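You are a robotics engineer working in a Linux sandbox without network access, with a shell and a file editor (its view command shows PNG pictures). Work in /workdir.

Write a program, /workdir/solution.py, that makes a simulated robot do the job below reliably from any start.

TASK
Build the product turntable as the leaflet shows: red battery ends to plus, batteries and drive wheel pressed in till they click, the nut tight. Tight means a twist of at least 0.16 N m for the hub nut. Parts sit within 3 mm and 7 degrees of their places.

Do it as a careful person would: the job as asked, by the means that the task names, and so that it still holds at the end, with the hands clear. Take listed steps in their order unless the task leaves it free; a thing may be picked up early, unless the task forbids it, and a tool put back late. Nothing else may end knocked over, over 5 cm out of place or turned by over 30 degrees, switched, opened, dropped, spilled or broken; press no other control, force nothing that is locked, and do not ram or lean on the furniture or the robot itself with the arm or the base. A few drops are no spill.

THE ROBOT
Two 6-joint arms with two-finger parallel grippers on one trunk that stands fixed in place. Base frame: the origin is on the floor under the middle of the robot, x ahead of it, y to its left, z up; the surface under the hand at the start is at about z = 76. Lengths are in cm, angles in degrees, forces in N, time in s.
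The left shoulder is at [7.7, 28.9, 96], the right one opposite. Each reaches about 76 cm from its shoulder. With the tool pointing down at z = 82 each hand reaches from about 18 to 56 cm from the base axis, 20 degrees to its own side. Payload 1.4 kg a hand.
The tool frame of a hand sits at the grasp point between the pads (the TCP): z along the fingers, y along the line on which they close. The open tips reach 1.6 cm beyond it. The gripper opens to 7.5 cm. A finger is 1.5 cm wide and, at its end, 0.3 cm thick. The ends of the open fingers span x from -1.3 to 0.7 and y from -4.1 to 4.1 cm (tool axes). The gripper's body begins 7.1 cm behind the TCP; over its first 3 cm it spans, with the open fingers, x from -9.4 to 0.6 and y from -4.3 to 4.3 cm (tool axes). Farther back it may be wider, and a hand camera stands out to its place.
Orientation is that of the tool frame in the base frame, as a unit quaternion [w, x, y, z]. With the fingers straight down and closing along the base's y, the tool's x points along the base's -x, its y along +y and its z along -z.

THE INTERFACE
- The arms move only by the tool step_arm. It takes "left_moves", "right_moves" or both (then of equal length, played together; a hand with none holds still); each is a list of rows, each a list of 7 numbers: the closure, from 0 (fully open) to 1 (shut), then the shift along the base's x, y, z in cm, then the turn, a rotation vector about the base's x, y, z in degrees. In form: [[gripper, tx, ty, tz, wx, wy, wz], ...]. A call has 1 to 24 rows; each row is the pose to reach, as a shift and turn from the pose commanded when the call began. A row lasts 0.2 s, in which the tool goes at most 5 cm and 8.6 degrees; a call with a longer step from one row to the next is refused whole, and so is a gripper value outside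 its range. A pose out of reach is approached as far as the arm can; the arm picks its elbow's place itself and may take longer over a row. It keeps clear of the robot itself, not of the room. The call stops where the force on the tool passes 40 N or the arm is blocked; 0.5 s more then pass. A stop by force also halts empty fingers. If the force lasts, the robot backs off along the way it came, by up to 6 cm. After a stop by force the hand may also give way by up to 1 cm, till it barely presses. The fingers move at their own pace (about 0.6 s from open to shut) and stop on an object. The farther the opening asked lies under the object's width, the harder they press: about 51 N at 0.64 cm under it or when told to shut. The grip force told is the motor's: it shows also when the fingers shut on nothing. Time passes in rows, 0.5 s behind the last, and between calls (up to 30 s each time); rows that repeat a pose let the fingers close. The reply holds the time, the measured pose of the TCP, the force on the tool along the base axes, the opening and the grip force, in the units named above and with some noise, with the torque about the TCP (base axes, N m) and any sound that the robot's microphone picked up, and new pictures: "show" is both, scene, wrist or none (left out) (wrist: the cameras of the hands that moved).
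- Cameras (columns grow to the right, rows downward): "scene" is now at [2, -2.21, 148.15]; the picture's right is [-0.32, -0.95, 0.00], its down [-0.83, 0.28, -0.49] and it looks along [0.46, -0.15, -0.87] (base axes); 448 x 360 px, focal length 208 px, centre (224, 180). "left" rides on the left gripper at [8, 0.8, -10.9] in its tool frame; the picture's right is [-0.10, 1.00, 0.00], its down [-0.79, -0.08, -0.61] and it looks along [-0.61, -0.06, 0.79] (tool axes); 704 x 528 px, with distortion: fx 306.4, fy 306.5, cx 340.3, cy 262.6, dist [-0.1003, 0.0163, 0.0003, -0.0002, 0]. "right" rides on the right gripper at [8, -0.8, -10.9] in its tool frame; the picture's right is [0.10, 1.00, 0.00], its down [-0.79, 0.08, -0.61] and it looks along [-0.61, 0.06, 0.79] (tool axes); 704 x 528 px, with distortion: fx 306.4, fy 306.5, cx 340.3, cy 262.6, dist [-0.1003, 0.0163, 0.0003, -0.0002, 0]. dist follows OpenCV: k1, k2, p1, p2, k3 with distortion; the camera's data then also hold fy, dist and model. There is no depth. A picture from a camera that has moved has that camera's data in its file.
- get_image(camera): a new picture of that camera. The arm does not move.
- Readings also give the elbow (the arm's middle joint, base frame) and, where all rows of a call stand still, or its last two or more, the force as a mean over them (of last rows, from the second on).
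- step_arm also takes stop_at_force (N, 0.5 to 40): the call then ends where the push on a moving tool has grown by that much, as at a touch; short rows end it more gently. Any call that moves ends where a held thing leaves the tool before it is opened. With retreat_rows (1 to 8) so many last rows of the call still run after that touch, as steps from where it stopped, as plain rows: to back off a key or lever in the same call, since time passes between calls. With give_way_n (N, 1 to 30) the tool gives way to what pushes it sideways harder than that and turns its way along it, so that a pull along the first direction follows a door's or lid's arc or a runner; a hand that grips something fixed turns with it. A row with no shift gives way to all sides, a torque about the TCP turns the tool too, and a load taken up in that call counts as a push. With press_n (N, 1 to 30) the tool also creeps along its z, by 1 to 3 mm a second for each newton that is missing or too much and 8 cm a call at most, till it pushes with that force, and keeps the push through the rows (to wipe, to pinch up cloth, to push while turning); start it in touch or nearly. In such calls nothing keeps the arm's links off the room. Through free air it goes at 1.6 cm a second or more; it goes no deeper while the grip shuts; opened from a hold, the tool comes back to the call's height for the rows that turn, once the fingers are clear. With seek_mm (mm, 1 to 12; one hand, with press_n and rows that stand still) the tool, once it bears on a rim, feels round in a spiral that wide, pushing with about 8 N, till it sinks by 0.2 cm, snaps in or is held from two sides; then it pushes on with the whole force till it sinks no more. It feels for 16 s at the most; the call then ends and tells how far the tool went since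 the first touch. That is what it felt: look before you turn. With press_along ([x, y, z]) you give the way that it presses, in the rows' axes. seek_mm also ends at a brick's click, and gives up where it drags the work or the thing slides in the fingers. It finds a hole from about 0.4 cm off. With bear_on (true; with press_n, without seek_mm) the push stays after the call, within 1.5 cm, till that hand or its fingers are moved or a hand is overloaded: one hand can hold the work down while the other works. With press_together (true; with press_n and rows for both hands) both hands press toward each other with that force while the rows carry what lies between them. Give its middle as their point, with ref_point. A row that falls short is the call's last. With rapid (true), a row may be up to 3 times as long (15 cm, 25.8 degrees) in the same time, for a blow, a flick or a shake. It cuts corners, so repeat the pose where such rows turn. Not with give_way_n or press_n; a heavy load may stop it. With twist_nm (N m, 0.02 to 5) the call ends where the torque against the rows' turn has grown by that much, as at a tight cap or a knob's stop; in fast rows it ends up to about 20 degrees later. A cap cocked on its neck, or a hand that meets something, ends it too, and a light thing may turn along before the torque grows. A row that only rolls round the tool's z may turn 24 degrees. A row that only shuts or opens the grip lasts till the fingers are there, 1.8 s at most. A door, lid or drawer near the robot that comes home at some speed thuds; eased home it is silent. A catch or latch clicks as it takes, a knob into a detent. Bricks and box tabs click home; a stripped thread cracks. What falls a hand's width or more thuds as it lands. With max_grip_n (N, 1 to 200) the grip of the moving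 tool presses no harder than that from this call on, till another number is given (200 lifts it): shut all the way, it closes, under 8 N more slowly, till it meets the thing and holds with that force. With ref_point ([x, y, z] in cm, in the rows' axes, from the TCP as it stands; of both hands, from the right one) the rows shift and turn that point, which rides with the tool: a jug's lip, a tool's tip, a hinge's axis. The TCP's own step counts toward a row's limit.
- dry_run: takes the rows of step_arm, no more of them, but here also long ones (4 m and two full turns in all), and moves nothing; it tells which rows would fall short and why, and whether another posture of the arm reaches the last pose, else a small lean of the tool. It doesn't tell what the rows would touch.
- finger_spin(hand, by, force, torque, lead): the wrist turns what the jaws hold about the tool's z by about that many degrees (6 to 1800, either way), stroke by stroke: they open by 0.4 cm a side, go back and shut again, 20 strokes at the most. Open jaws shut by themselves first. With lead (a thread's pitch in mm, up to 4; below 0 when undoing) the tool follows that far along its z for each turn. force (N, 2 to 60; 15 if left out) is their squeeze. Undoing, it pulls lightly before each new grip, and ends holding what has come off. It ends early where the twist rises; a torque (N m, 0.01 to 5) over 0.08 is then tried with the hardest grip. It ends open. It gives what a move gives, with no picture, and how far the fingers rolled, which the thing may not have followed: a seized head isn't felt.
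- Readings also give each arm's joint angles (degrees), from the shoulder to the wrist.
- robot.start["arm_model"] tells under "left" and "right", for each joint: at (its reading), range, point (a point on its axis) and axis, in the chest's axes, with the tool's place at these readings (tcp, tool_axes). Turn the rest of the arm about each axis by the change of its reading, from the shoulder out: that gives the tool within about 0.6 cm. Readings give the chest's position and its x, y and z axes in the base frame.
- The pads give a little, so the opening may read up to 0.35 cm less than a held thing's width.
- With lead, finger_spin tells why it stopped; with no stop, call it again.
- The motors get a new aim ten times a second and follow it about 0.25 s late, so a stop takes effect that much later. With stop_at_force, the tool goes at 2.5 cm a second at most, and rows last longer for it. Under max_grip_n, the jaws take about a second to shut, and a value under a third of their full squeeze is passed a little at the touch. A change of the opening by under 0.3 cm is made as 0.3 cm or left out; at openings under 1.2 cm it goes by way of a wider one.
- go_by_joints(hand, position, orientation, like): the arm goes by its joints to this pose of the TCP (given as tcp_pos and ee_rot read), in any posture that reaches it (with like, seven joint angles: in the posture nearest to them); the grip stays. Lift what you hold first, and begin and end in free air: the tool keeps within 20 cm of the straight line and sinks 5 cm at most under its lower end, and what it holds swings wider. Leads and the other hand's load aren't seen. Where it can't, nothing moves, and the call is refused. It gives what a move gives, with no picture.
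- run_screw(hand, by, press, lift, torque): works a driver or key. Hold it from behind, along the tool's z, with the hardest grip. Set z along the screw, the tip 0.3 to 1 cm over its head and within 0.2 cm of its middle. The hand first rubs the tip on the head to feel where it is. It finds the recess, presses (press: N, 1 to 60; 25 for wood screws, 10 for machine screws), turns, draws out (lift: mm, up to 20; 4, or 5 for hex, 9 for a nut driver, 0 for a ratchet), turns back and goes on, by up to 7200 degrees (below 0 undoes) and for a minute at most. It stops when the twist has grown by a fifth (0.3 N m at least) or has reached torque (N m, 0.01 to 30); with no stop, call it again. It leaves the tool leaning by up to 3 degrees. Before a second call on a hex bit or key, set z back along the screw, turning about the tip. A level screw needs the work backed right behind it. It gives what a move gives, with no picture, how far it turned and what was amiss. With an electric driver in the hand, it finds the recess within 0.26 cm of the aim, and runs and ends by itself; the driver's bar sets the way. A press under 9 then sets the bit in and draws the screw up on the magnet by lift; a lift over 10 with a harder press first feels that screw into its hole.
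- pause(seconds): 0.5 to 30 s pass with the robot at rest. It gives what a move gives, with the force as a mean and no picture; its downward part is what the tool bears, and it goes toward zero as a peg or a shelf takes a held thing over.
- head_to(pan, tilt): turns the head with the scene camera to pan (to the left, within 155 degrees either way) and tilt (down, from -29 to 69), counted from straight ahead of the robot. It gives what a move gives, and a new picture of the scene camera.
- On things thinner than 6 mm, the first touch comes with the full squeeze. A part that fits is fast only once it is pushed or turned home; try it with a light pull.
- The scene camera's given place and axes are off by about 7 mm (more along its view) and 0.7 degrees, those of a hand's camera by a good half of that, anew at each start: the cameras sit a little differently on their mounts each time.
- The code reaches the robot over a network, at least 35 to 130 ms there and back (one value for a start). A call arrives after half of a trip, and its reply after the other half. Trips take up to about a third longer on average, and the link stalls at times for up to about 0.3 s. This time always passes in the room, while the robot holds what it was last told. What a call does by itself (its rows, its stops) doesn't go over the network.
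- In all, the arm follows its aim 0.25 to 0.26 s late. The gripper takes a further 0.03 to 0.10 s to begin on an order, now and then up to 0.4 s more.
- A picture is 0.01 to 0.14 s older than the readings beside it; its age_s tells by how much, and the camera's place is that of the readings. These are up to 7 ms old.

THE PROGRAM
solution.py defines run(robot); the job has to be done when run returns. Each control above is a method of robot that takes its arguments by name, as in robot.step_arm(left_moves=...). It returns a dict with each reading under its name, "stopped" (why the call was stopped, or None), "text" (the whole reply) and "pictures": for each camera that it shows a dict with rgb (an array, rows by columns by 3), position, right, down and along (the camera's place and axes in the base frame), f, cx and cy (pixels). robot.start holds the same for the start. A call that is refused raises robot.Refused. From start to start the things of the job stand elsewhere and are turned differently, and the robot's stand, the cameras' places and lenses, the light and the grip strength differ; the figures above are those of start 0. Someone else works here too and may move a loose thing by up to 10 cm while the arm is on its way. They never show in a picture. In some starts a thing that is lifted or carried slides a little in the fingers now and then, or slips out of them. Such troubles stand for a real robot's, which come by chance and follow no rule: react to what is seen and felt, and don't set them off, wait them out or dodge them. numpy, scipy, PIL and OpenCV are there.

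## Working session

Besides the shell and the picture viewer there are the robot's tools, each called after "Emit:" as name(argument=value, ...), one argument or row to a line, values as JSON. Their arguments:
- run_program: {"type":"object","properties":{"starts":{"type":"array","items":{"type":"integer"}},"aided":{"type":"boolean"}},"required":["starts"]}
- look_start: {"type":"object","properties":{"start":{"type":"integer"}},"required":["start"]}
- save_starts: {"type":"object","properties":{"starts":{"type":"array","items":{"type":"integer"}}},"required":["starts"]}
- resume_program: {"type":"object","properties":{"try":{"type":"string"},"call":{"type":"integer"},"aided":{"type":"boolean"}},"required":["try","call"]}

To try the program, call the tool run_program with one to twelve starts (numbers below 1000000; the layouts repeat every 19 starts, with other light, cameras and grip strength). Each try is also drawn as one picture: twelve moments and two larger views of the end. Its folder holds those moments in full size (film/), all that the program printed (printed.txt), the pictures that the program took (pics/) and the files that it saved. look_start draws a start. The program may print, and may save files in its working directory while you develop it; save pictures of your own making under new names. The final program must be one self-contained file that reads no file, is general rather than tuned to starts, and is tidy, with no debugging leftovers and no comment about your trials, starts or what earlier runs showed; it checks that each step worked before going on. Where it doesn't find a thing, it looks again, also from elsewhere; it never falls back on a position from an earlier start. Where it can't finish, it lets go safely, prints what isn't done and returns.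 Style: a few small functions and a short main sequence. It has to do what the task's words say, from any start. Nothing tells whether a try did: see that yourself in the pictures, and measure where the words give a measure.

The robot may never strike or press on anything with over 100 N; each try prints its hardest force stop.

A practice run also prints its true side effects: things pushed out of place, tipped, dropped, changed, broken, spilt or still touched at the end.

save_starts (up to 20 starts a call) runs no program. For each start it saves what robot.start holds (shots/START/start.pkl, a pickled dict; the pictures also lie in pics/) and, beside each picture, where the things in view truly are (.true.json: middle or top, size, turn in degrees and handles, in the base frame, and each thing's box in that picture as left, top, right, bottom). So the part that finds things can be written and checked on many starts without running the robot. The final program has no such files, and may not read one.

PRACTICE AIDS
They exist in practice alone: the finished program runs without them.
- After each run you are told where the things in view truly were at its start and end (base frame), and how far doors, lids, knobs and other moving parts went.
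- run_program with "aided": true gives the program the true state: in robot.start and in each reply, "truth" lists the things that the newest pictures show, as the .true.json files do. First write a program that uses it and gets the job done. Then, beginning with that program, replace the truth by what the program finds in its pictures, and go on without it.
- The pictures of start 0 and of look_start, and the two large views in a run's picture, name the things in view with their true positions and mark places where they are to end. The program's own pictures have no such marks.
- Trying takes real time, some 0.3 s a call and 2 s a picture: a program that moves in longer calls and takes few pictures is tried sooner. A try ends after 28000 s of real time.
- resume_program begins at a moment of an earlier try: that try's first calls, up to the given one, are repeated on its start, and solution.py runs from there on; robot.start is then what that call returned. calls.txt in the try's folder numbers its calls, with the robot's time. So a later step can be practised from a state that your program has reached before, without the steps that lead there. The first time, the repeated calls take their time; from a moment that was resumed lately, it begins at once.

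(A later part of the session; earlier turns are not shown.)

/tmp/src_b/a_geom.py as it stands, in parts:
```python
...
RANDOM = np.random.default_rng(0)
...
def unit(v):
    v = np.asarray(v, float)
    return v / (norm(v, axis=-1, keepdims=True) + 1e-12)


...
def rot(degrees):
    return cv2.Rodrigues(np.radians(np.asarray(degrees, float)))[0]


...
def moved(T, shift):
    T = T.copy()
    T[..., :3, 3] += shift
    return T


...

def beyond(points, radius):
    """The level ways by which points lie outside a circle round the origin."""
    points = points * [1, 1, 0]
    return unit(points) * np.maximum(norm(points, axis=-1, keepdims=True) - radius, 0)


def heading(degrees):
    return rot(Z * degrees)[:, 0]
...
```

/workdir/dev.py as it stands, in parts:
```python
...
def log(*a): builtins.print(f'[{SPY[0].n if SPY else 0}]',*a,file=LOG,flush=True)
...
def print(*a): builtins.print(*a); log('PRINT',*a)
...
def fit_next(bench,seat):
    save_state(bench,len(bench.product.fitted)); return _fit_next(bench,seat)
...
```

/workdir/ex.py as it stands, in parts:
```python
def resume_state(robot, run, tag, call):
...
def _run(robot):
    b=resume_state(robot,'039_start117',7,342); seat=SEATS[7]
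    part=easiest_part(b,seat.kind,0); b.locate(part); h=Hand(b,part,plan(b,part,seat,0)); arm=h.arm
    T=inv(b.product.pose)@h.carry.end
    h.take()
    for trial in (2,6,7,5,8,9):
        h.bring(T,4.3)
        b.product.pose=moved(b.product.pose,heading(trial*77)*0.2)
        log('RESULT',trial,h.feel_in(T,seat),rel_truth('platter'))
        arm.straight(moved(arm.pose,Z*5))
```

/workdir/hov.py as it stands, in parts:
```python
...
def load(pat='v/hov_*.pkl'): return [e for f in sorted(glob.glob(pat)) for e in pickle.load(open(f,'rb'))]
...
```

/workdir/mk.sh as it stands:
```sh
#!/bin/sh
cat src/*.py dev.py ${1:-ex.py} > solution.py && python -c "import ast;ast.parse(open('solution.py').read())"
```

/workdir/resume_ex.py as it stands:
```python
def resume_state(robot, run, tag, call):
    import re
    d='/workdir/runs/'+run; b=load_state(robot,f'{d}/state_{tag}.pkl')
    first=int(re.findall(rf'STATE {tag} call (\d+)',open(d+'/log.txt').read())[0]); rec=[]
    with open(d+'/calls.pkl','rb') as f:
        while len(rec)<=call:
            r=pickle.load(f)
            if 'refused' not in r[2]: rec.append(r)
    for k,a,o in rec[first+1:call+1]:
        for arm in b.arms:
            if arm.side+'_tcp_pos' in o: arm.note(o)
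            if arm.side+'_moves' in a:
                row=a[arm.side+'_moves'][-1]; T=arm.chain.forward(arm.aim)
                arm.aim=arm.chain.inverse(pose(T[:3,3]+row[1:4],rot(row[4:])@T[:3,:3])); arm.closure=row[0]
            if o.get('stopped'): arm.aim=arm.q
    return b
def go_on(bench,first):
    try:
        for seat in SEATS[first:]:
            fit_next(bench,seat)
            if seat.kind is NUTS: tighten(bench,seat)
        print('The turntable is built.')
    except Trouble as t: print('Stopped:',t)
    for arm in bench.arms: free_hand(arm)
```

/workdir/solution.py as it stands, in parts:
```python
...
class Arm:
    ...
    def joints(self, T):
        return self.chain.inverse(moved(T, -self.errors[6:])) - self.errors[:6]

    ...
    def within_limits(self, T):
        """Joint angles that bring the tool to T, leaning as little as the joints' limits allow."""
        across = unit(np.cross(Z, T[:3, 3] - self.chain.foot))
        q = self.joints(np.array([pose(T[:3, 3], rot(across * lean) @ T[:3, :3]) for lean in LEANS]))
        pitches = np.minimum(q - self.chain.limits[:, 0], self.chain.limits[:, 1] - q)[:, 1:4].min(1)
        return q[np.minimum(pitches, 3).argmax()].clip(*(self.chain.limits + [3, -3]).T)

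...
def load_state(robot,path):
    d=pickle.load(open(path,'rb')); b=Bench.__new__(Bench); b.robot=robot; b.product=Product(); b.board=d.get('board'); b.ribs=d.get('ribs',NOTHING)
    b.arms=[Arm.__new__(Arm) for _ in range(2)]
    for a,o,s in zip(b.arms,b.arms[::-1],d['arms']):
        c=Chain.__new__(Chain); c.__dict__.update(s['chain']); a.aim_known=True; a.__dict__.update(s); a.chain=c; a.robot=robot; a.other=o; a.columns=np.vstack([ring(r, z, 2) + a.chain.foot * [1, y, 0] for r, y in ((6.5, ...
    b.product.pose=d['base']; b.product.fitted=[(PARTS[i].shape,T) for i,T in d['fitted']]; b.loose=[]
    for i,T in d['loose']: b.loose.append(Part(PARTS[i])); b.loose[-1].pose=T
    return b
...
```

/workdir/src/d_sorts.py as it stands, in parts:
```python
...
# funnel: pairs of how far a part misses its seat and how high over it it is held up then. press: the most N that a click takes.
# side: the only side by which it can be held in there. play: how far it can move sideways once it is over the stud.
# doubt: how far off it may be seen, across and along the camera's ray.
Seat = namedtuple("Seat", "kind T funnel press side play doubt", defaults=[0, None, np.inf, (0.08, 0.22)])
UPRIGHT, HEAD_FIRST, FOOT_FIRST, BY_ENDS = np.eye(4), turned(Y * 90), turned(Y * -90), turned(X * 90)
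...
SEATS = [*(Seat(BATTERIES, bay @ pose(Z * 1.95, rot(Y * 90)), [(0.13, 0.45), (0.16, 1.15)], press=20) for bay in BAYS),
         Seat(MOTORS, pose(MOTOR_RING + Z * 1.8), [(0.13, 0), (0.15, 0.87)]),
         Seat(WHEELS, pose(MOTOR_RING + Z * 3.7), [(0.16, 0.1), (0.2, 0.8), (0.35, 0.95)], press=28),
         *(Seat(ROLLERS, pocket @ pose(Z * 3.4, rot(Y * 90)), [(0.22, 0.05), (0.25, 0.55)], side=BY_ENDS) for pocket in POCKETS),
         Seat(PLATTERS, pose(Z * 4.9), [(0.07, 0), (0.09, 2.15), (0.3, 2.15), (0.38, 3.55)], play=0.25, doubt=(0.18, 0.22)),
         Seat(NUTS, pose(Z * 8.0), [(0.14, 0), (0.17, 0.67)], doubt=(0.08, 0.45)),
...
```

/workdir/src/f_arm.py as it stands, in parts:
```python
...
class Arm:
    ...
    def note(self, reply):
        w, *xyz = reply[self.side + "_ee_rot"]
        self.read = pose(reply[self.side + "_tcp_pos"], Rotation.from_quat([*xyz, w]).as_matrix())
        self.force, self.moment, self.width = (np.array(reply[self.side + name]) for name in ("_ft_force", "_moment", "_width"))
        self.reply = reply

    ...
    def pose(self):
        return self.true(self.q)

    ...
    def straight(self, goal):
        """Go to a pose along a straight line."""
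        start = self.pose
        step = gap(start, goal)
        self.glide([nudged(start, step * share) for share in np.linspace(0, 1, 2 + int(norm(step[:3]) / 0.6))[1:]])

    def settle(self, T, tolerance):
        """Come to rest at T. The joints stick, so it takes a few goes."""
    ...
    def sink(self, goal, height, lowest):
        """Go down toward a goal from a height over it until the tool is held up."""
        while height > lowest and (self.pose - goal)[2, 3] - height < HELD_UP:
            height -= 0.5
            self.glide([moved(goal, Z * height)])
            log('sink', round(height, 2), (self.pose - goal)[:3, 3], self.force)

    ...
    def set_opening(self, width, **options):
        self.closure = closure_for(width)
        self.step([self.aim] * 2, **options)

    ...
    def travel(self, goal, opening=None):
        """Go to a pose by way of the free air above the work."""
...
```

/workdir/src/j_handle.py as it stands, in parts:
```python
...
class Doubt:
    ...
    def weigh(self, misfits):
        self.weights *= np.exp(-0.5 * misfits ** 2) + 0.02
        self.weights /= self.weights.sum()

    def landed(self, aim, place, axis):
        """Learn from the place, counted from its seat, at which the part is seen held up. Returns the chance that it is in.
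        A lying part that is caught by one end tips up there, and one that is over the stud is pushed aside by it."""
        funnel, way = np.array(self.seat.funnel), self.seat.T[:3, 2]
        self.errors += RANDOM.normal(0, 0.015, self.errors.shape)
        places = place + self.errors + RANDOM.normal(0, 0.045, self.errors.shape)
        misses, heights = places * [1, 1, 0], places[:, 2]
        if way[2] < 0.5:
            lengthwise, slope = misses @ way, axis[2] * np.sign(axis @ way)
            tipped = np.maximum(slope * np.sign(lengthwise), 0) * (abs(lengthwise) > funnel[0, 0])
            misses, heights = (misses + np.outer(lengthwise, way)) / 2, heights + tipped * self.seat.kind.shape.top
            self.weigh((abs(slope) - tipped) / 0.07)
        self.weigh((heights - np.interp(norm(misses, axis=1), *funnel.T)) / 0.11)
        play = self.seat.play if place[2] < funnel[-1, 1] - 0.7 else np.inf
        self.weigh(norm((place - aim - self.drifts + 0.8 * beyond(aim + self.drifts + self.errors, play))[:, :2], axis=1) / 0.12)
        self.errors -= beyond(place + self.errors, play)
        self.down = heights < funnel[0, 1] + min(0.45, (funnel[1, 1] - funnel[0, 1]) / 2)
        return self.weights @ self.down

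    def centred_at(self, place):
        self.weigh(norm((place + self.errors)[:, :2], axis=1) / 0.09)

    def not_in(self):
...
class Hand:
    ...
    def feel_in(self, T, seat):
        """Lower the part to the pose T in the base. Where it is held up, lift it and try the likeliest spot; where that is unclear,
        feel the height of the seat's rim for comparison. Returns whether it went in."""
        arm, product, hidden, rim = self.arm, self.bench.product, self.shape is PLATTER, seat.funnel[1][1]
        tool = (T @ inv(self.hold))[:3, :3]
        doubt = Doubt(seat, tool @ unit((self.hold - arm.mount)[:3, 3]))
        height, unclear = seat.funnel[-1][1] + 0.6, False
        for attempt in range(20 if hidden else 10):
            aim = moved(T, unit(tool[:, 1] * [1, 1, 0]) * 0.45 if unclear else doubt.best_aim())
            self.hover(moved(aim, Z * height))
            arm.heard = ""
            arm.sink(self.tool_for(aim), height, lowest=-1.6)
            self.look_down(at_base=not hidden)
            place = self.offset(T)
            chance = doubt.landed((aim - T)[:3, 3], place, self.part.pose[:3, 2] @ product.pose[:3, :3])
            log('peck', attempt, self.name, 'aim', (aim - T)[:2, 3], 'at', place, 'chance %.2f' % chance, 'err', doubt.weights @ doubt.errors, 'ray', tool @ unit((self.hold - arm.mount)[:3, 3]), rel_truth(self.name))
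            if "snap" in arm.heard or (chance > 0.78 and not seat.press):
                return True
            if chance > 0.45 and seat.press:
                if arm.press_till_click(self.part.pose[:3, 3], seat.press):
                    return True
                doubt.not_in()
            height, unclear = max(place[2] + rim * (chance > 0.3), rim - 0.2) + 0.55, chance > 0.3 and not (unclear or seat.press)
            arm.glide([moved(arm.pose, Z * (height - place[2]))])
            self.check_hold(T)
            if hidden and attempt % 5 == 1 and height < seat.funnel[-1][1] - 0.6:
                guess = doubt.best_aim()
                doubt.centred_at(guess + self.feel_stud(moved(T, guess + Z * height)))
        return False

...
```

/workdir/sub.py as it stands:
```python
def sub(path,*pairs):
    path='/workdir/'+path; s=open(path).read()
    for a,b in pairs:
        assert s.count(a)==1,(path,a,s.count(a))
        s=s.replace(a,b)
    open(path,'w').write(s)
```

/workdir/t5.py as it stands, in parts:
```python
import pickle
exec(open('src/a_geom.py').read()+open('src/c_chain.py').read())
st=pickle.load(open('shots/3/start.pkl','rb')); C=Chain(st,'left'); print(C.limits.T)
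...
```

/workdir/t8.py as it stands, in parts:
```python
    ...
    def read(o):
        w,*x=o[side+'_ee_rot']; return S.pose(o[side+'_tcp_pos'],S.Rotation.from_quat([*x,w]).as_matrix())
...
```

Emit:
resume_program(
  try="039_start117",
  call=342,
  aided=true,
)

```text
start 117: the program ran to its end; ended at 1108 s after 503 calls; force stops 0; side effects: turn platter is still touched; picture: runs/042_start117/film.png
truly, at the start (base frame, cm): turntable base middle [41.8, -16.1, 80.7], turned -169.0 degrees; roller middle [59.0, -13.9, 77.8], turned -65.0 degrees; roller middle [50.7, 9.1, 77.7], turned 172.0 degrees; roller middle [42.3, -6.7, 77.8], turned -2.0 degrees; motor middle [29.7, -2.0, 77.2], turned 86.0 degrees; platter middle [43.1, -41.1, 78.2], turned -112.0 degrees; plinth middle [61.8, -27.4, 78.9], turned 143.0 degrees; battery middle [59.9, -6.0, 77.5], turned 150.0 degrees; battery middle [38.9, 13.1, 77.5], turned -168.0 degrees; drive wheel middle [46.0, 11.3, 77.3], turned -90.0 degrees; birch work board middle [47.5, -14.0, 76.4], turned -90.0 degrees; ribbed parts board middle [46.5, 3.2, 77.2], turned -90.0 degrees; demonstration ear block middle [61.5, 38.4, 78.1], turned -90.0 degrees
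truly, at the end (base frame, cm): turntable base middle [41.8, -16.1, 80.7], turned -169.0 degrees; roller middle [38.0, -11.6, 80.2], turned -51.0 degrees; roller middle [47.8, -15.0, 80.2], turned -169.0 degrees; platter middle [41.8, -16.2, 86.0], turned 77.0 degrees; plinth middle [61.8, -27.4, 78.9], turned 143.0 degrees; battery middle [42.5, -13.3, 78.7], turned -169.0 degrees; battery middle [43.5, -18.5, 78.7], turned -169.0 degrees; hub nut middle [58.2, 11.4, 77.5], turned 1.0 degrees; birch work board middle [47.5, -14.0, 76.4], turned -90.0 degrees; ribbed parts board middle [46.5, 3.2, 77.2], turned -90.0 degrees; turntable leaflet middle [80.4, -12.2, 89.3], turned -97.0 degrees; demonstration ear block middle [61.5, 38.4, 78.1], turned -90.0 degrees
truly, parts that move: right mouse button slides from 0 (shut) to 1 (open) mm: -0 at the start, -0 to -0 on the way, -0 at the end; mouse wheel turns from 0 (shut) to 360 (open) degrees: -0 at the start, -0 to -0 on the way, -0 at the end; left mouse button slides from 0 (shut) to 1 (open) mm: -0 at the start, -0 to -0 on the way, -0 at the end
```

```bash
cd /workdir; grep "peck\|stud\|RESULT\|Trace\|Error\|Trouble" runs/042_start117/log.txt | sed -e 's/array//g; s/platter //; s/ray \[[^]]*\]//; s/chance//' | cut -c1-130
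```

```text
[27] peck 0 aim [-0.01 -0.03] at [ 0.03 -0.    3.7 ]  0.00 err [ 0.03 -0.08 -0.12]  [(([ 0.26, -0.25,  8.4 ]), 0)]
[41] peck 1 aim [-0.11  0.32] at [-0.05  0.36  2.28]  0.00 err [ 0.06 -0.37 -0.14]  [(([0.22, 0.06, 7.1 ]), 0)]
[46] stud [ 0.01 -0.05  0.  ]
[52] peck 2 aim [-0.23  0.26] at [-0.01  0.16  2.3 ]  0.00 err [ 0.16 -0.28 -0.14]  [(([ 0.2 , -0.04,  7.1 ]), 0)]
[64] peck 3 aim [-0.25  0.29] at [-0.29  0.28  0.18]  1.00 err [ 0.21 -0.26 -0.15]  [(([0. , 0. , 4.9]), 0)]
[64] RESULT 2 True [(([0. , 0. , 4.9]), 0)]
[86] peck 0 aim [-0.01 -0.04] at [0.14 0.04 2.31]  0.00 err [-0.08 -0.05 -0.09]  [(([ 0.16, -0.23,  7.1 ]), 1)]
[97] peck 1 aim [-0.04  0.03] at [0.02 0.12 2.31]  0.00 err [-0.06 -0.07 -0.13]  [(([ 0.06, -0.22,  7.  ]), 0)]
[102] stud [0.08 0.47 0.  ]
[112] peck 2 aim [0.04 0.19] at [0.08 0.24 2.33]  0.00 err [-0.08 -0.15 -0.15]  [(([ 0.08, -0.12,  7.  ]), 0)]
[123] peck 3 aim [0.03 0.12] at [0.06 0.2  2.34]  0.00 err [-0.08 -0.14 -0.16]  [(([ 0.06, -0.22,  7.  ]), 0)]
[132] peck 4 aim [0.01 0.08] at [0.01 0.06 2.32]  0.00 err [-0.08 -0.15 -0.17]  [(([ 0.06, -0.22,  7.  ]), 0)]
[143] peck 5 aim [0.1  0.15] at [0.09 0.17 2.35]  0.00 err [-0.07 -0.14 -0.18]  [(([ 0.16, -0.23,  7.  ]), 0)]
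[152] peck 6 aim [0.07 0.13] at [0.1  0.13 2.33]  0.00 err [-0.07 -0.14 -0.18]  [(([ 0.16, -0.23,  7.  ]), 0)]
[157] stud [-0.08  0.25  0.  ]
[167] peck 7 aim [0.06 0.22] at [0.12 0.25 2.34]  0.00 err [-0.05 -0.24 -0.18]  [(([ 0.18, -0.14,  7.1 ]), 0)]
[177] peck 8 aim [0.04 0.25] at [0.18 0.27 2.34]  0.00 err [-0.07 -0.25 -0.17]  [(([ 0.2 , -0.04,  7.1 ]), 1)]
[188] peck 9 aim [0.05 0.24] at [0.13 0.27 2.33]  0.00 err [-0.07 -0.25 -0.18]  [(([ 0.18, -0.14,  7.1 ]), 0)]
[197] peck 10 aim [0.02 0.23] at [0.11 0.21 2.35]  0.00 err [-0.08 -0.25 -0.18]  [(([ 0.18, -0.14,  7.1 ]), 0)]
[204] peck 11 aim [0.03 0.22] at [0.1  0.2  2.34]  0.00 err [-0.08 -0.23 -0.18]  [(([ 0.16, -0.23,  7.1 ]), 0)]
[209] stud [-0.06  0.18  0.  ]
[220] peck 12 aim [0.05 0.22] at [0.16 0.22 2.31]  0.00 err [-0.1  -0.26 -0.18]  [(([ 0.18, -0.14,  7.  ]), 0)]
[229] peck 13 aim [0.13 0.25] at [0.17 0.22 2.34]  0.00 err [-0.02 -0.24 -0.2 ]  [(([ 0.2 , -0.04,  7.  ]), 0)]
[238] peck 14 aim [0.  0.2] at [-0.    0.2   2.33]  0.00 err [-0.04 -0.24 -0.19]  [(([ 0.06, -0.22,  7.  ]), 0)]
[246] peck 15 aim [-0.    0.26] at [0.06 0.23 2.34]  0.00 err [-0.04 -0.24 -0.2 ]  [(([ 0.18, -0.14,  7.1 ]), 0)]
[255] peck 16 aim [-0.01  0.25] at [0.01 0.23 2.33]  0.00 err [-0.05 -0.24 -0.2 ]  [(([ 0.08, -0.12,  7.  ]), 0)]
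[260] stud [0.   0.12 0.  ]
[266] peck 17 aim [-0.    0.36] at [0.21 0.39 2.34]  0.00 err [-0.03 -0.33 -0.19]  [(([ 0.2 , -0.04,  7.1 ]), 1)]
[276] peck 18 aim [-0.03  0.34] at [0.06 0.32 2.35]  0.00 err [-0.03 -0.29 -0.19]  [(([ 0.1 , -0.02,  7.  ]), 0)]
[285] peck 19 aim [-0.06  0.31] at [0.07 0.28 2.33]  0.00 err [ 0.   -0.29 -0.2 ]  [(([ 0.08, -0.12,  7.  ]), 0)]
[286] RESULT 6 False [(([ 0.2 , -0.04,  7.2 ]), 1)]
[303] peck 0 aim [-0.01  0.04] at [0.02 0.1  2.27]  0.00 err [-0.01 -0.06 -0.07]  [(([ 0.2 , -0.04,  7.  ]), 0)]
[310] peck 1 aim [-0.02 -0.02] at [-0.05  0.02  2.28]  0.00 err [ 0.01 -0.06 -0.11]  [(([ 0.18, -0.14,  7.  ]), 0)]
[315] stud [-0.11  0.21  0.  ]
[327] peck 2 aim [-0.12  0.21] at [-0.03  0.12  2.28]  0.00 err [ 0.1  -0.19 -0.12]  [(([0.12, 0.08, 7.1 ]), 0)]
[339] peck 3 aim [-0.14  0.25] at [-0.25  0.23  0.09]  1.00 err [ 0.17 -0.21 -0.12]  [(([0. , 0. , 4.9]), 0)]
[339] RESULT 7 True [(([0. , 0. , 4.9]), 0)]
[357] peck 0 aim [-0.   -0.01] at [0.26 0.04 2.35]  0.00 err [-0.18 -0.04 -0.09]  [(([ 0.18, -0.14,  7.1 ]), 1)]
[366] peck 1 aim [0.01 0.04] at [0.14 0.03 2.36]  0.00 err [-0.17 -0.06 -0.16]  [(([ 0.06, -0.22,  7.1 ]), 0)]
[371] stud [0.24 0.15 0.  ]
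[386] peck 2 aim [0.17 0.24] at [0.3  0.23 2.33]  0.00 err [-0.2  -0.19 -0.18]  [(([0.22, 0.06, 7.1 ]), 0)]
[400] peck 3 aim [0.09 0.22] at [0.05 0.2  0.16]  1.00 err [-0.13 -0.21 -0.18]  [(([0. , 0. , 4.9]), 0)]
[400] RESULT 5 True [(([0. , 0. , 4.9]), 0)]
[417] peck 0 aim [ 0.01 -0.01] at [ 0.04 -0.06  2.28]  0.00 err [-0.02  0.03 -0.07]  [(([ 0.2 , -0.04,  7.1 ]), 0)]
[426] peck 1 aim [-0.04  0.02] at [-0.01  0.    2.3 ]  0.00 err [-0.01  0.01 -0.11]  [(([ 0.2 , -0.04,  7.1 ]), 0)]
[431] stud [-0.1  -0.11  0.  ]
[437] peck 2 aim [-0.15 -0.02] at [-0.09 -0.04  2.3 ]  0.00 err [ 0.11  0.03 -0.13]  [(([ 0.1 , -0.02,  7.1 ]), 0)]
[447] peck 3 aim [-0.15 -0.01] at [-0.04 -0.03  2.3 ]  0.00 err [ 0.11  0.03 -0.13]  [(([ 0.1 , -0.02,  7.1 ]), 0)]
[457] peck 4 aim [-0.2  0. ] at [-0.11 -0.01  2.32]  0.00 err [ 0.1   0.04 -0.14]  [(([ 0.1 , -0.02,  7.1 ]), 0)]
[472] peck 5 aim [-0.19 -0.03] at [-0.21  0.02  0.12]  1.00 err [ 0.17  0.   -0.14]  [(([0. , 0. , 4.9]), 0)]
[472] RESULT 8 True [(([0. , 0. , 4.9]), 0)]
[489] peck 0 aim [-0.01  0.02] at [ 0.09 -0.04  2.33]  0.00 err [-0.05  0.02 -0.1 ]  [(([-0.02, -0.1 ,  7.1 ]), 0)]
[502] peck 1 aim [-0.06  0.05] at [-0.    0.01  0.21]  0.98 err [-0.   -0.   -0.14]  [(([-0.1 ,  0.02,  4.9 ]), 0)]
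[502] RESULT 9 True [(([-0.1 ,  0.02,  4.9 ]), 0)]
```

```bash
cd /workdir; python3 - <<'EOF'
from sub import sub
sub('src/d_sorts.py',("play=0.25, ",""),
("# side: the only side by which it can be held in there. play: how far it can move sideways once it is over the stud.\n# doubt:","# side: the only side by which it can be held in there. doubt:"),
('"kind T funnel press side play doubt", defaults=[0, None, np.inf, (0.08, 0.22)]','"kind T funnel press side doubt", defaults=[0, None, (0.08, 0.22)]'))
sub('src/a_geom.py',('''def beyond(points, radius):
    """The level ways by which points lie outside a circle round the origin."""
    points = points * [1, 1, 0]
    return unit(points) * np.maximum(norm(points, axis=-1, keepdims=True) - radius, 0)


''',''))
sub('src/j_handle.py',
('''        play = self.seat.play if place[2] < funnel[-1, 1] - 0.7 else np.inf
        self.weigh(norm((place - aim - self.drifts + 0.8 * beyond(aim + self.drifts + self.errors, play))[:, :2], axis=1) / 0.12)
        self.errors -= beyond(place + self.errors, play)
''','''        self.weigh(norm((place - aim - self.drifts)[:, :2], axis=1) / 0.12)
'''),
("tips up there, and one that is over the stud is pushed aside by it.","tips up there."),
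("        self.weigh(norm((place + self.errors)[:, :2], axis=1) / 0.09)\n","        self.errors[:, :2] = RANDOM.normal(-place[:2], 0.1, (len(self.errors), 2))\n"),
("attempt % 5 == 1","attempt % 6 == 1"))
s=open('ex.py').read()
s=s.replace("for trial in (2,6,7,5,8,9):","for trial in (6,2,7,5,8,6,10,11):")
open('ex.py','w').write(s)
EOF
grep -n "beyond(\|\.play" src/*.py; ./mk.sh
```

```text
(no output)
```

Emit:
resume_program(
  try="039_start117",
  call=342,
  aided=true,
)

```text
start 117: the program ran to its end; ended at 1056 s after 437 calls; force stops 0; side effects: turn platter is still touched; picture: runs/043_start117/film.png
truly, at the start (base frame, cm): turntable base middle [41.8, -16.1, 80.7], turned -169.0 degrees; roller middle [59.0, -13.9, 77.8], turned -65.0 degrees; roller middle [50.7, 9.1, 77.7], turned 172.0 degrees; roller middle [42.3, -6.7, 77.8], turned -2.0 degrees; motor middle [29.7, -2.0, 77.2], turned 86.0 degrees; platter middle [43.1, -41.1, 78.2], turned -112.0 degrees; plinth middle [61.8, -27.4, 78.9], turned 143.0 degrees; battery middle [59.9, -6.0, 77.5], turned 150.0 degrees; battery middle [38.9, 13.1, 77.5], turned -168.0 degrees; drive wheel middle [46.0, 11.3, 77.3], turned -90.0 degrees; birch work board middle [47.5, -14.0, 76.4], turned -90.0 degrees; ribbed parts board middle [46.5, 3.2, 77.2], turned -90.0 degrees; demonstration ear block middle [61.5, 38.4, 78.1], turned -90.0 degrees
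truly, at the end (base frame, cm): turntable base middle [41.8, -16.1, 80.7], turned -169.0 degrees; roller middle [38.0, -11.5, 80.2], turned -51.0 degrees; roller middle [47.7, -14.9, 80.2], turned -169.0 degrees; platter middle [41.8, -16.2, 86.1], turned 78.0 degrees; plinth middle [61.8, -27.4, 78.9], turned 143.0 degrees; battery middle [42.5, -13.2, 78.7], turned -169.0 degrees; battery middle [43.5, -18.5, 78.7], turned -169.0 degrees; hub nut middle [58.2, 11.4, 77.5], turned 1.0 degrees; birch work board middle [47.5, -14.0, 76.4], turned -90.0 degrees; ribbed parts board middle [46.5, 3.2, 77.2], turned -90.0 degrees; turntable leaflet middle [80.4, -12.2, 89.3], turned -97.0 degrees; demonstration ear block middle [61.5, 38.4, 78.1], turned -90.0 degrees
truly, parts that move: right mouse button slides from 0 (shut) to 1 (open) mm: -0 at the start, -0 to -0 on the way, -0 at the end; mouse wheel turns from 0 (shut) to 360 (open) degrees: -0 at the start, -0 to -0 on the way, -0 at the end; left mouse button slides from 0 (shut) to 1 (open) mm: -0 at the start, -0 to -0 on the way, -0 at the end
```

```bash
cd /workdir; grep "peck\|stud\|RESULT\|Trace\|Error\|Trouble" runs/043_start117/log.txt | sed -e 's/array//g; s/platter //; s/ray \[[^]]*\]//; s/chance//' | cut -c1-130
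```

```text
[28] peck 0 aim [-0.01 -0.03] at [0.14 0.02 3.69]  0.00 err [ 0.09 -0.05 -0.12]  [(([ 0.14, -0.33,  8.4 ]), 0)]
[41] peck 1 aim [-0.26  0.17] at [-0.25  0.23  2.31]  0.00 err [ 0.22 -0.19 -0.15]  [(([-0.23, -0.16,  7.  ]), 0)]
[46] stud [0.35 0.21 0.  ]
[55] peck 2 aim [0.07 0.38] at [0.13 0.4  2.31]  0.00 err [-0.09 -0.42 -0.16]  [(([ 0.2 , -0.04,  7.1 ]), 0)]
[67] peck 3 aim [0.03 0.41] at [-0.03  0.37  0.19]  1.00 err [-0.02 -0.4  -0.17]  [(([0. , 0. , 4.9]), 0)]
[67] RESULT 6 True [(([0. , 0. , 4.9]), 0)]
[83] peck 0 aim [-0.   -0.01] at [0.03 0.02 2.32]  0.00 err [-0.   -0.02 -0.09]  [(([ 0.18, -0.14,  7.  ]), 0)]
[92] peck 1 aim [-0.01 -0.02] at [-0.08  0.02  2.3 ]  0.00 err [ 0.02 -0.02 -0.11]  [(([ 0.16, -0.23,  7.  ]), 0)]
[97] stud [-0.24  0.25  0.  ]
[111] peck 2 aim [-0.2   0.24] at [-0.23  0.26  0.17]  1.00 err [ 0.22 -0.26 -0.14]  [(([0. , 0. , 4.9]), 0)]
[111] RESULT 2 True [(([0. , 0. , 4.9]), 0)]
[126] peck 0 aim [ 0.01 -0.01] at [ 0.06 -0.03  3.67]  0.00 err [ 0.06 -0.1  -0.11]  [(([ 0.28, -0.16,  8.4 ]), 0)]
[142] peck 1 aim [-0.13  0.33] at [-0.09  0.42  2.31]  0.00 err [ 0.09 -0.33 -0.14]  [(([0.14, 0.18, 7.1 ]), 1)]
[147] stud [-0.02 -0.06  0.  ]
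[153] peck 2 aim [-0.2   0.22] at [0.01 0.26 2.32]  0.00 err [ 0.17 -0.25 -0.15]  [(([0.31, 0.04, 7.1 ]), 1)]
[167] peck 3 aim [-0.23  0.23] at [-0.27  0.24  0.16]  1.00 err [ 0.22 -0.25 -0.16]  [(([0. , 0. , 4.9]), 0)]
[167] RESULT 7 True [(([0. , 0. , 4.9]), 0)]
[185] peck 0 aim [-0.03  0.01] at [0.01 0.02 2.33]  0.00 err [-0.   -0.02 -0.09]  [(([-0.04, -0.2 ,  7.  ]), 0)]
[196] peck 1 aim [-0.03  0.04] at [-0.02  0.    2.35]  0.00 err [-0.   -0.02 -0.14]  [(([-0.06, -0.29,  7.  ]), 0)]
[201] stud [0.16 0.17 0.  ]
[217] peck 2 aim [0.15 0.24] at [0.04 0.25 0.17]  0.99 err [-0.09 -0.25 -0.15]  [(([0. , 0. , 4.9]), 0)]
[217] RESULT 5 True [(([0. , 0. , 4.9]), 0)]
[233] peck 0 aim [ 0.03 -0.03] at [0.07 0.03 2.28]  0.00 err [-0.02 -0.01 -0.06]  [(([ 0.2 , -0.04,  7.1 ]), 0)]
[242] peck 1 aim [-0.05 -0.01] at [ 0.07 -0.08  2.28]  0.00 err [-0.03  0.01 -0.09]  [(([ 0.2 , -0.04,  7.1 ]), 0)]
[247] stud [-0.09 -0.09  0.  ]
[257] peck 2 aim [-0.18 -0.05] at [-0.19 -0.09  0.19]  0.99 err [ 0.17  0.07 -0.12]  [(([0. , 0. , 4.9]), 0)]
[257] RESULT 8 True [(([0. , 0. , 4.9]), 0)]
[270] peck 0 aim [-0.01  0.02] at [0.14 0.18 2.31]  0.00 err [-0.05 -0.08 -0.07]  [(([ 0.2 , -0.04,  7.1 ]), 1)]
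[277] peck 1 aim [-0.02 -0.01] at [0.02 0.1  2.3 ]  0.00 err [-0.04 -0.08 -0.1 ]  [(([ 0.06, -0.22,  7.  ]), 1)]
[282] stud [0.   0.32 0.  ]
[292] peck 2 aim [-0.05  0.24] at [0.17 0.19 2.32]  0.00 err [-0.02 -0.29 -0.14]  [(([ 0.2 , -0.04,  7.1 ]), 0)]
[306] peck 3 aim [-0.06  0.26] at [-0.08  0.3   0.14]  1.00 err [ 0.04 -0.29 -0.15]  [(([0. , 0. , 4.9]), 0)]
[306] RESULT 6 True [(([0. , 0. , 4.9]), 0)]
[326] peck 0 aim [ 0.03 -0.01] at [0.13 0.14 2.25]  0.00 err [-0.05 -0.06 -0.05]  [(([ 0.08, -0.12,  7.  ]), 1)]
[336] peck 1 aim [-0.   -0.01] at [0.13 0.01 2.28]  0.00 err [-0.06 -0.05 -0.08]  [(([ 0.06, -0.22,  7.1 ]), 1)]
[341] stud [0.26 0.38 0.  ]
[353] peck 2 aim [0.15 0.35] at [0.1  0.3  0.15]  1.00 err [-0.15 -0.34 -0.1 ]  [(([0.02, 0.1 , 4.9 ]), 0)]
[353] RESULT 10 True [(([0.02, 0.1 , 4.9 ]), 0)]
[370] peck 0 aim [ 0.03 -0.04] at [0.1  0.06 2.28]  0.00 err [-0.03 -0.03 -0.06]  [(([ 0.18, -0.14,  7.  ]), 0)]
[377] peck 1 aim [-0.04  0.02] at [-0.01  0.08  2.28]  0.00 err [-0.02 -0.05 -0.09]  [(([ 0.06, -0.22,  7.  ]), 0)]
[382] stud [0.02 0.41 0.  ]
[392] peck 2 aim [-0.03  0.38] at [0.01 0.46 2.29]  0.00 err [ 0.   -0.42 -0.12]  [(([0.14, 0.18, 7.1 ]), 0)]
[401] peck 3 aim [-0.03  0.36] at [0.09 0.39 2.3 ]  0.00 err [ 0.01 -0.42 -0.13]  [(([0.22, 0.06, 7.1 ]), 0)]
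[408] peck 4 aim [-0.07  0.36] at [-0.    0.31  2.29]  0.00 err [ 0.01 -0.43 -0.13]  [(([ 0.2 , -0.04,  7.1 ]), 0)]
[415] peck 5 aim [-0.08  0.41] at [0.02 0.41 2.31]  0.00 err [ 0.02 -0.43 -0.14]  [(([0.22, 0.06, 7.1 ]), 0)]
[424] peck 6 aim [-0.09  0.42] at [0.05 0.4  2.29]  0.00 err [ 0.02 -0.44 -0.13]  [(([0.22, 0.06, 7.1 ]), 0)]
[436] peck 7 aim [-0.11  0.44] at [-0.17  0.42  0.15]  1.00 err [ 0.12 -0.42 -0.13]  [(([0.02, 0.1 , 4.9 ]), 0)]
[436] RESULT 11 True [(([0.02, 0.1 , 4.9 ]), 0)]
```

```bash
cd /workdir; python3 - <<'EOF'
import pickle,numpy as np,glob,re
from scipy.spatial.transform import Rotation as Ro
np.set_printoptions(suppress=True,precision=1,linewidth=200)
out=[]
for d in sorted(glob.glob('runs/03[4679]_*')):
    L=open(d+'/log.txt').read(); P=[(int(a),int(b)) for a,b in re.findall(r'\[(\d+)\] press (\d+)',L)]
    if 'blocked' in L: P.append((int(re.findall(r'\[(\d+)\] >>.*blocked',L)[0]),99)); P.sort()
    rec=[]
    with open(d+'/calls.pkl','rb') as f:
        while True:
            try: r=pickle.load(f)
            except EOFError: break
            if 'refused' not in r[2]: rec.append(r)
    for n,F in P:
        if F==8: acc=np.zeros(6)
        k,a,o=rec[n]; side='left' if 'left_moves' in a else 'right'
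        acc=acc+np.array(a[side+'_moves'][-1][1:])
        out.append((np.linalg.norm(acc[3:]),np.linalg.norm(acc[:3]),F,d[5:],n,o.get('heard'),o[side+'_ft_force']))
print(len(out))
for o in sorted(out)[-8:]: print('%.1f deg %.1f cm'%o[:2],*o[2:])
print()
for o in sorted(out,key=lambda o:o[1])[-5:]: print('%.1f deg %.1f cm'%o[:2],*o[2:])
import collections; print(collections.Counter((o[2],bool(o[5])) for o in out))
EOF
grep STATE runs/039_start124/log.txt | sed -n 4p
cp resume_ex.py ex.py; cat >> ex.py <<'EOF'
def _run(robot):
    b=resume_state(robot,'039_start124',3,265)
    for a in b.arms: a.aim_known=False; a.note(robot.start)
    arm=b.arms[0]; G=moved(arm.pose,[-3,20,6])
    arm.travel(G); log('known',arm.aim_known)
    for k in range(3): arm.settle(moved(G,[k,0,-k]),0.11)
    arm.travel(moved(G,-Z*4)); arm.sink(moved(G,-Z*9),5,-2); arm.set_opening(4); arm.straight(moved(arm.pose,Z*4))
    fit_next(b,SEATS[3])
EOF
./mk.sh
```

```text
224
16.5 deg 9.7 cm 16 037_start105 163 None [1.2, -0.1, 18.9]
16.9 deg 8.3 cm 24 036_start77 228 None [-1.3, 1.6, 25.4]
18.2 deg 8.9 cm 28 036_start77 380 None [-2.7, -0.3, 34.1]
19.0 deg 10.9 cm 99 039_start124 265 None [-0.1, -1.0, 0.2]
19.5 deg 9.7 cm 28 036_start77 229 None [-0.1, 2.3, 29.3]
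19.9 deg 11.9 cm 16 034_start65 234 snap [-1.0, 1.0, 17.7]
20.2 deg 12.0 cm 20 037_start105 183 None [3.5, -1.1, 23.1]
20.4 deg 12.1 cm 20 037_start105 164 None [2.1, -0.9, 23.3]

15.6 deg 9.7 cm 16 039_start118 303 snap [0.6, -3.2, 18.9]
19.0 deg 10.9 cm 99 039_start124 265 None [-0.1, -1.0, 0.2]
19.9 deg 11.9 cm 16 034_start65 234 snap [-1.0, 1.0, 17.7]
20.2 deg 12.0 cm 20 037_start105 183 None [3.5, -1.1, 23.1]
20.4 deg 12.1 cm 20 037_start105 164 None [2.1, -0.9, 23.3]
Counter({(8, True): 59, (8, False): 54, (12, False): 30, (12, True): 24, (16, True): 18, (16, False): 11, (20, False): 11, (24, False): 8, (28, False): 8, (99, False): 1})
[226] STATE 3 call 226 cpu 154 wall 1007
```

Emit:
resume_program(
  try="039_start124",
  call=265,
  aided=true,
)

```text
start 124: the program crashed; ended at 513 s after 7 calls; force stops 0; side effects: turn wheel is still touched; picture: runs/044_start124/film.png
truly, at the start (base frame, cm): turntable base middle [51.8, 2.8, 80.7], turned -86.0 degrees; roller middle [68.7, 18.1, 76.9], turned 80.0 degrees; roller middle [51.2, 13.2, 77.7], turned -17.0 degrees; roller middle [55.6, 24.5, 77.8], turned -50.0 degrees; motor middle [46.3, 31.5, 77.2], turned 2.0 degrees; platter middle [46.5, -23.6, 78.2], turned -43.0 degrees; plinth middle [66.7, -9.6, 78.9], turned -8.0 degrees; battery middle [38.5, 2.2, 77.3], turned 19.0 degrees; battery middle [66.6, 4.0, 77.5], turned 31.0 degrees; drive wheel middle [50.8, 25.9, 77.3], turned -86.0 degrees; hub nut middle [37.9, 9.4, 76.9], turned 70.0 degrees; ribbed parts board middle [51.9, 17.8, 77.2], turned -86.0 degrees; birch work board middle [54.0, 0.7, 76.4], turned -86.0 degrees
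truly, at the end (base frame, cm): turntable base middle [51.9, 2.8, 80.7], turned -86.0 degrees; roller middle [68.7, 18.1, 76.9], turned 80.0 degrees; roller middle [51.3, 13.2, 77.7], turned -17.0 degrees; roller middle [55.6, 24.4, 77.8], turned -50.0 degrees; motor middle [52.2, -3.1, 79.2], turned 72.0 degrees; platter middle [46.5, -23.6, 78.2], turned -43.0 degrees; plinth middle [66.7, -9.6, 78.9], turned -8.0 degrees; battery middle [54.5, 4.2, 78.8], turned -86.0 degrees; battery middle [49.1, 3.8, 78.8], turned -86.0 degrees; drive wheel middle [48.8, 17.7, 87.1], turned -105.0 degrees; hub nut middle [37.9, 9.4, 76.9], turned 70.0 degrees; ribbed parts board middle [51.9, 17.8, 77.2], turned -86.0 degrees; birch work board middle [54.0, 0.7, 76.4], turned -86.0 degrees; turntable leaflet middle [85.1, 18.6, 89.3], turned -94.0 degrees; demonstration ear block middle [66.5, 53.4, 78.1], turned -90.0 degrees; mobile phone middle [65.3, -60.4, 108.4], turned -112.0 degrees
truly, parts that move: right mouse button slides from 0 (shut) to 1 (open) mm: -0 at the start, -0 to -0 on the way, -0 at the end; camera head turns from -45 (shut) to 45 (open) degrees: -0 at the start, -0 to -0 on the way, -0 at the end
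Traceback (most recent call last):
  File "solution.py", line 1781, in run
    try: _run(Spy(robot))
         ~~~~^^^^^^^^^^^^
  File "solution.py", line 1814, in _run
    for k in range(3): arm.settle(moved(G,[k,0,-k]),0.11)
                       ~~~~~~~~~~^^^^^^^^^^^^^^^^^^^^^^^^
  File "solution.py", line 884, in settle
    raise Trouble(f"the {self.side} arm doesn't get to its aim")
<run_path>.Trouble: the left arm doesn't get to its aim
```

```bash
cd /workdir; grep -v "sink\|inspect\|readings" runs/044_start124/log.txt | sed -e 's/array//g' | cut -c1-170 | head -50
```

```text
[3] known True
[7] Traceback (most recent call last):
  File "solution.py", line 1781, in run
    try: _run(Spy(robot))
         ~~~~^^^^^^^^^^^^
  File "solution.py", line 1814, in _run
    for k in range(3): arm.settle(moved(G,[k,0,-k]),0.11)
                       ~~~~~~~~~~^^^^^^^^^^^^^^^^^^^^^^^^
  File "solution.py", line 884, in settle
    raise Trouble(f"the {self.side} arm doesn't get to its aim")
<run_path>.Trouble: the left arm doesn't get to its aim
```

```bash
cd /workdir; python3 - <<'EOF'
import pickle,numpy as np
np.set_printoptions(suppress=True,precision=2,linewidth=200)
with open('runs/044_start124/calls.pkl','rb') as f:
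    n=0
    while True:
        try: k,a,o=pickle.load(f)
        except EOFError: break
        m=a.get('left_moves')
        print(n,k,m and len(m),m and np.array(m[-1]) if not m else np.array(m[-1]),o.get('left_tcp_pos'),o.get('left_ft_force'),o.get('left_joint angles'),o.get('stopped'),o.get('time_s')); n+=1
        if k=='go_by_joints': print(a); print(o['text'][-400:])
EOF
grep -l "out of reach" runs/03*/log.txt
```

```text
0 start None None [52.52, -2.99, 81.41] [-0.4, -0.4, 0.0] [49.2, 66.2, 0.0, 56.8, 44.9, 129.5, -113.6] stopped in row 5 (left hand): the arm was blocked; the commanded pose is now the measured one 505.7
1 step_arm 4 [ 1.    0.14 -0.19  8.75 -0.72 -0.62  0.01] [52.3, -2.76, 88.15] [1.8, -0.6, -1.6] [49.1, 61.0, 0.0, 50.7, 57.8, 128.9, -113.7] None 507.1
2 go_by_joints None None [52.25, -2.81, 88.1] [0.5, -0.2, -0.4] [49.2, 61.1, 0.0, 50.7, 57.8, 129.0, -113.7] None 507.8
{'hand': 'left', 'position': [52.3, -2.76, 88.15], 'orientation': [-0.105, 0.924, 0.171, 0.326], 'like': [49.1, 61.0, 0.0, 50.7, 57.8, 128.9, -113.7]}
]
right_ee_rot: [-0.028, -0.026, 0.999, -0.021]
right_ft_force: [0.7, -0.9, -0.5]
right_moment: [-0.02, 0.0, -0.01]
right_width: 3.13
right_grip_force: 0.1
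right_joint angles: [-29.7, 2.6, 0.0, 101.4, 77.4, 93.6, -32.7]
right_elbow: [8.79, -31.58, 122.43]
chest position: [0.01, -0.02, 95.99]
chest axes: [[1.0, 0.0, 0.0], [0.0, 1.0, 0.0], [0.0, 0.0, 1.0]]
head pan, tilt: [0.1, 55.0]
stops so far: 1
3 step_arm 10 [  1.    -3.72  20.91  -1.81 -11.95  -5.47  14.15] [48.76, 18.01, 87.3] [-0.4, -0.1, 1.5] [31.9, 25.7, 0.0, 116.5, 14.0, 123.0, -115.4] None 510.4
4 step_arm 1 [ 1.   -0.04 -0.05  0.15  0.1  -0.55  0.47] [48.69, 18.05, 87.12] [2.0, -1.8, 0.0] [31.9, 25.8, 0.0, 116.8, 13.7, 123.0, -114.9] None 511.1
5 step_arm 1 [ 1.    0.29 -0.22  0.48 -0.23 -0.74 -0.06] [48.73, 18.0, 87.11] [-3.4, 2.8, 1.0] [32.0, 25.9, 0.0, 116.8, 13.6, 123.1, -114.8] None 511.9
6 step_arm 1 [ 1.    0.14 -0.1   0.59 -0.3  -0.63 -0.28] [48.74, 17.89, 87.19] [1.5, -1.2, -1.2] [32.0, 25.8, 0.0, 116.8, 13.3, 123.0, -114.9] None 512.7
7 step_arm 1 [ 1.    0.01  0.19 -0.23  0.25  0.21  0.24] [48.97, 17.94, 87.28] [-0.6, 0.6, 1.5] [31.8, 25.9, 0.0, 116.8, 12.6, 123.1, -115.1] None 513.4
runs/030_start30/log.txt
runs/030_start31/log.txt
runs/032_start41/log.txt
runs/032_start50/log.txt
runs/034_start64/log.txt
```

```bash
cd /workdir; cat > t60.py <<'EOF'
import os,pickle
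os.environ['REPLAY']='1'
exec(open('solution.py').read())
rec=[]
with open('runs/044_start124/calls.pkl','rb') as f:
    while True:
        try: rec.append(pickle.load(f))
        except EOFError: break
b=load_state(None,'runs/039_start124/state_3.pkl'); arm=b.arms[0]
arm.note(rec[0][2]); G=moved(arm.pose,[-3,20,6]); print('limits',arm.chain.limits.T,'joints for G',arm.joints(G),arm.within_limits(G))
for r in rec[3:]:
    arm.note(r[2]); builtins.print((arm.pose-G)[:3,3],arm.q-arm.within_limits(G))
EOF
python3 t60.py
```

```text
limits [[-148.    -88.     27.79  -88.      2.   -118.  ]
 [ 173.    118.    175.     88.    178.    118.  ]] joints for G [  31.96   25.81  116.85   13.11  123.13 -133.71] [  31.96   25.81  116.85   13.11  123.13 -115.  ]
[0] PRINT limits [[-148.    -88.     27.79  -88.      2.   -118.  ]
 [ 173.    118.    175.     88.    178.    118.  ]] joints for G [  31.96   25.81  116.85   13.11  123.13 -133.71] [  31.96   25.81  116.85   13.11  123.13 -115.  ]
[-0.76  1.31 -0.08] [-0.11 -0.17 -0.23  0.87 -0.11 -0.37]
[-0.83  1.35 -0.26] [-0.09 -0.04  0.08  0.42 -0.12 -0.09]
[-0.79  1.3  -0.27] [-0.04  0.07  0.02  0.24 -0.05  0.07]
[-0.78  1.19 -0.19] [ 0.04 -0.07  0.02  0.21 -0.19  0.01]
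[-0.56  1.24 -0.09] [-0.12  0.1  -0.14 -0.35  0.01  0.06]
```

```bash
cd /workdir; python3 - <<'EOF'
s=open('ex.py').read()
s=s.replace("G=moved(arm.pose,[-3,20,6])","G=pose([51.6,26.7,87],rot(Z*34)@arm.pose[:3,:3])").replace("arm.sink(moved(G,-Z*9),5,-2)","arm.sink(moved(G,-Z*8),4,-2)")
open('ex.py','w').write(s)
EOF
./mk.sh
```

```text
(no output)
```

Emit:
resume_program(
  try="039_start124",
  call=265,
  aided=true,
)

```text
start 124: the program ran to its end; ended at 585 s after 58 calls; force stops 0; side effects: none; picture: runs/045_start124/film.png
truly, at the start (base frame, cm): turntable base middle [51.8, 2.8, 80.7], turned -86.0 degrees; roller middle [68.7, 18.1, 76.9], turned 80.0 degrees; roller middle [51.2, 13.2, 77.7], turned -17.0 degrees; roller middle [55.6, 24.5, 77.8], turned -50.0 degrees; motor middle [46.3, 31.5, 77.2], turned 2.0 degrees; platter middle [46.5, -23.6, 78.2], turned -43.0 degrees; plinth middle [66.7, -9.6, 78.9], turned -8.0 degrees; battery middle [38.5, 2.2, 77.3], turned 19.0 degrees; battery middle [66.6, 4.0, 77.5], turned 31.0 degrees; drive wheel middle [50.8, 25.9, 77.3], turned -86.0 degrees; hub nut middle [37.9, 9.4, 76.9], turned 70.0 degrees; ribbed parts board middle [51.9, 17.8, 77.2], turned -86.0 degrees; birch work board middle [54.0, 0.7, 76.4], turned -86.0 degrees
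truly, at the end (base frame, cm): turntable base middle [51.9, 2.8, 80.7], turned -86.0 degrees; roller middle [51.3, 13.2, 77.7], turned -16.0 degrees; roller middle [55.6, 24.4, 77.8], turned -50.0 degrees; motor middle [52.2, -3.1, 79.2], turned 69.0 degrees; platter middle [46.5, -23.6, 78.2], turned -43.0 degrees; plinth middle [66.7, -9.6, 78.9], turned -8.0 degrees; battery middle [54.5, 4.2, 78.8], turned -86.0 degrees; battery middle [49.1, 3.8, 78.8], turned -86.0 degrees; drive wheel middle [52.2, -3.1, 80.5], turned 7.0 degrees; hub nut middle [37.9, 9.4, 76.9], turned 70.0 degrees; birch work board middle [54.0, 0.7, 76.4], turned -86.0 degrees; ribbed parts board middle [52.0, 17.9, 77.2], turned -86.0 degrees; turntable leaflet middle [85.1, 18.6, 89.3], turned -94.0 degrees; mobile phone middle [65.3, -60.4, 108.4], turned -112.0 degrees
```

```bash
cd /workdir; grep "settled\|PRINT\|press\|known\|plan" runs/045_start124/log.txt | sed -e 's/array//g' | cut -c1-130 | head -30
```

```text
[3] known True
[6] settled 3 [ 0.02  0.02 -0.06]
[8] settled 2 [ 0.01 -0.02 -0.05]
[10] settled 2 [-0.07 -0.06 -0.14]
[26] plan drive wheel to 0 left grip 8 take 1.2 end 2.7 total 3.9 direct 3.9 [53.77 -2.61 80.81] [ 0. -0.  1.]
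[31] settled 3 [-0.13  0.11 -0.16]
[33] settled 1 [ 0.01  0.11 -0.1 ]
[37] settled 3 [-0.06 -0.04 -0.11]
[46] settled 0 [-0.09  0.05 -0.03]
[53] press 8 [-1.9  1.5 11.1] [-0.12 -0.01 -0.07] [ 0.04 -0.2  -0.02  0.49  0.26  0.23] 
[54] press 12 [ 0.6 -0.5 14.3] [-0.02  0.05 -0.02] [-0.13 -0.29  0.09  0.73  0.19  0.3 ] snap
```

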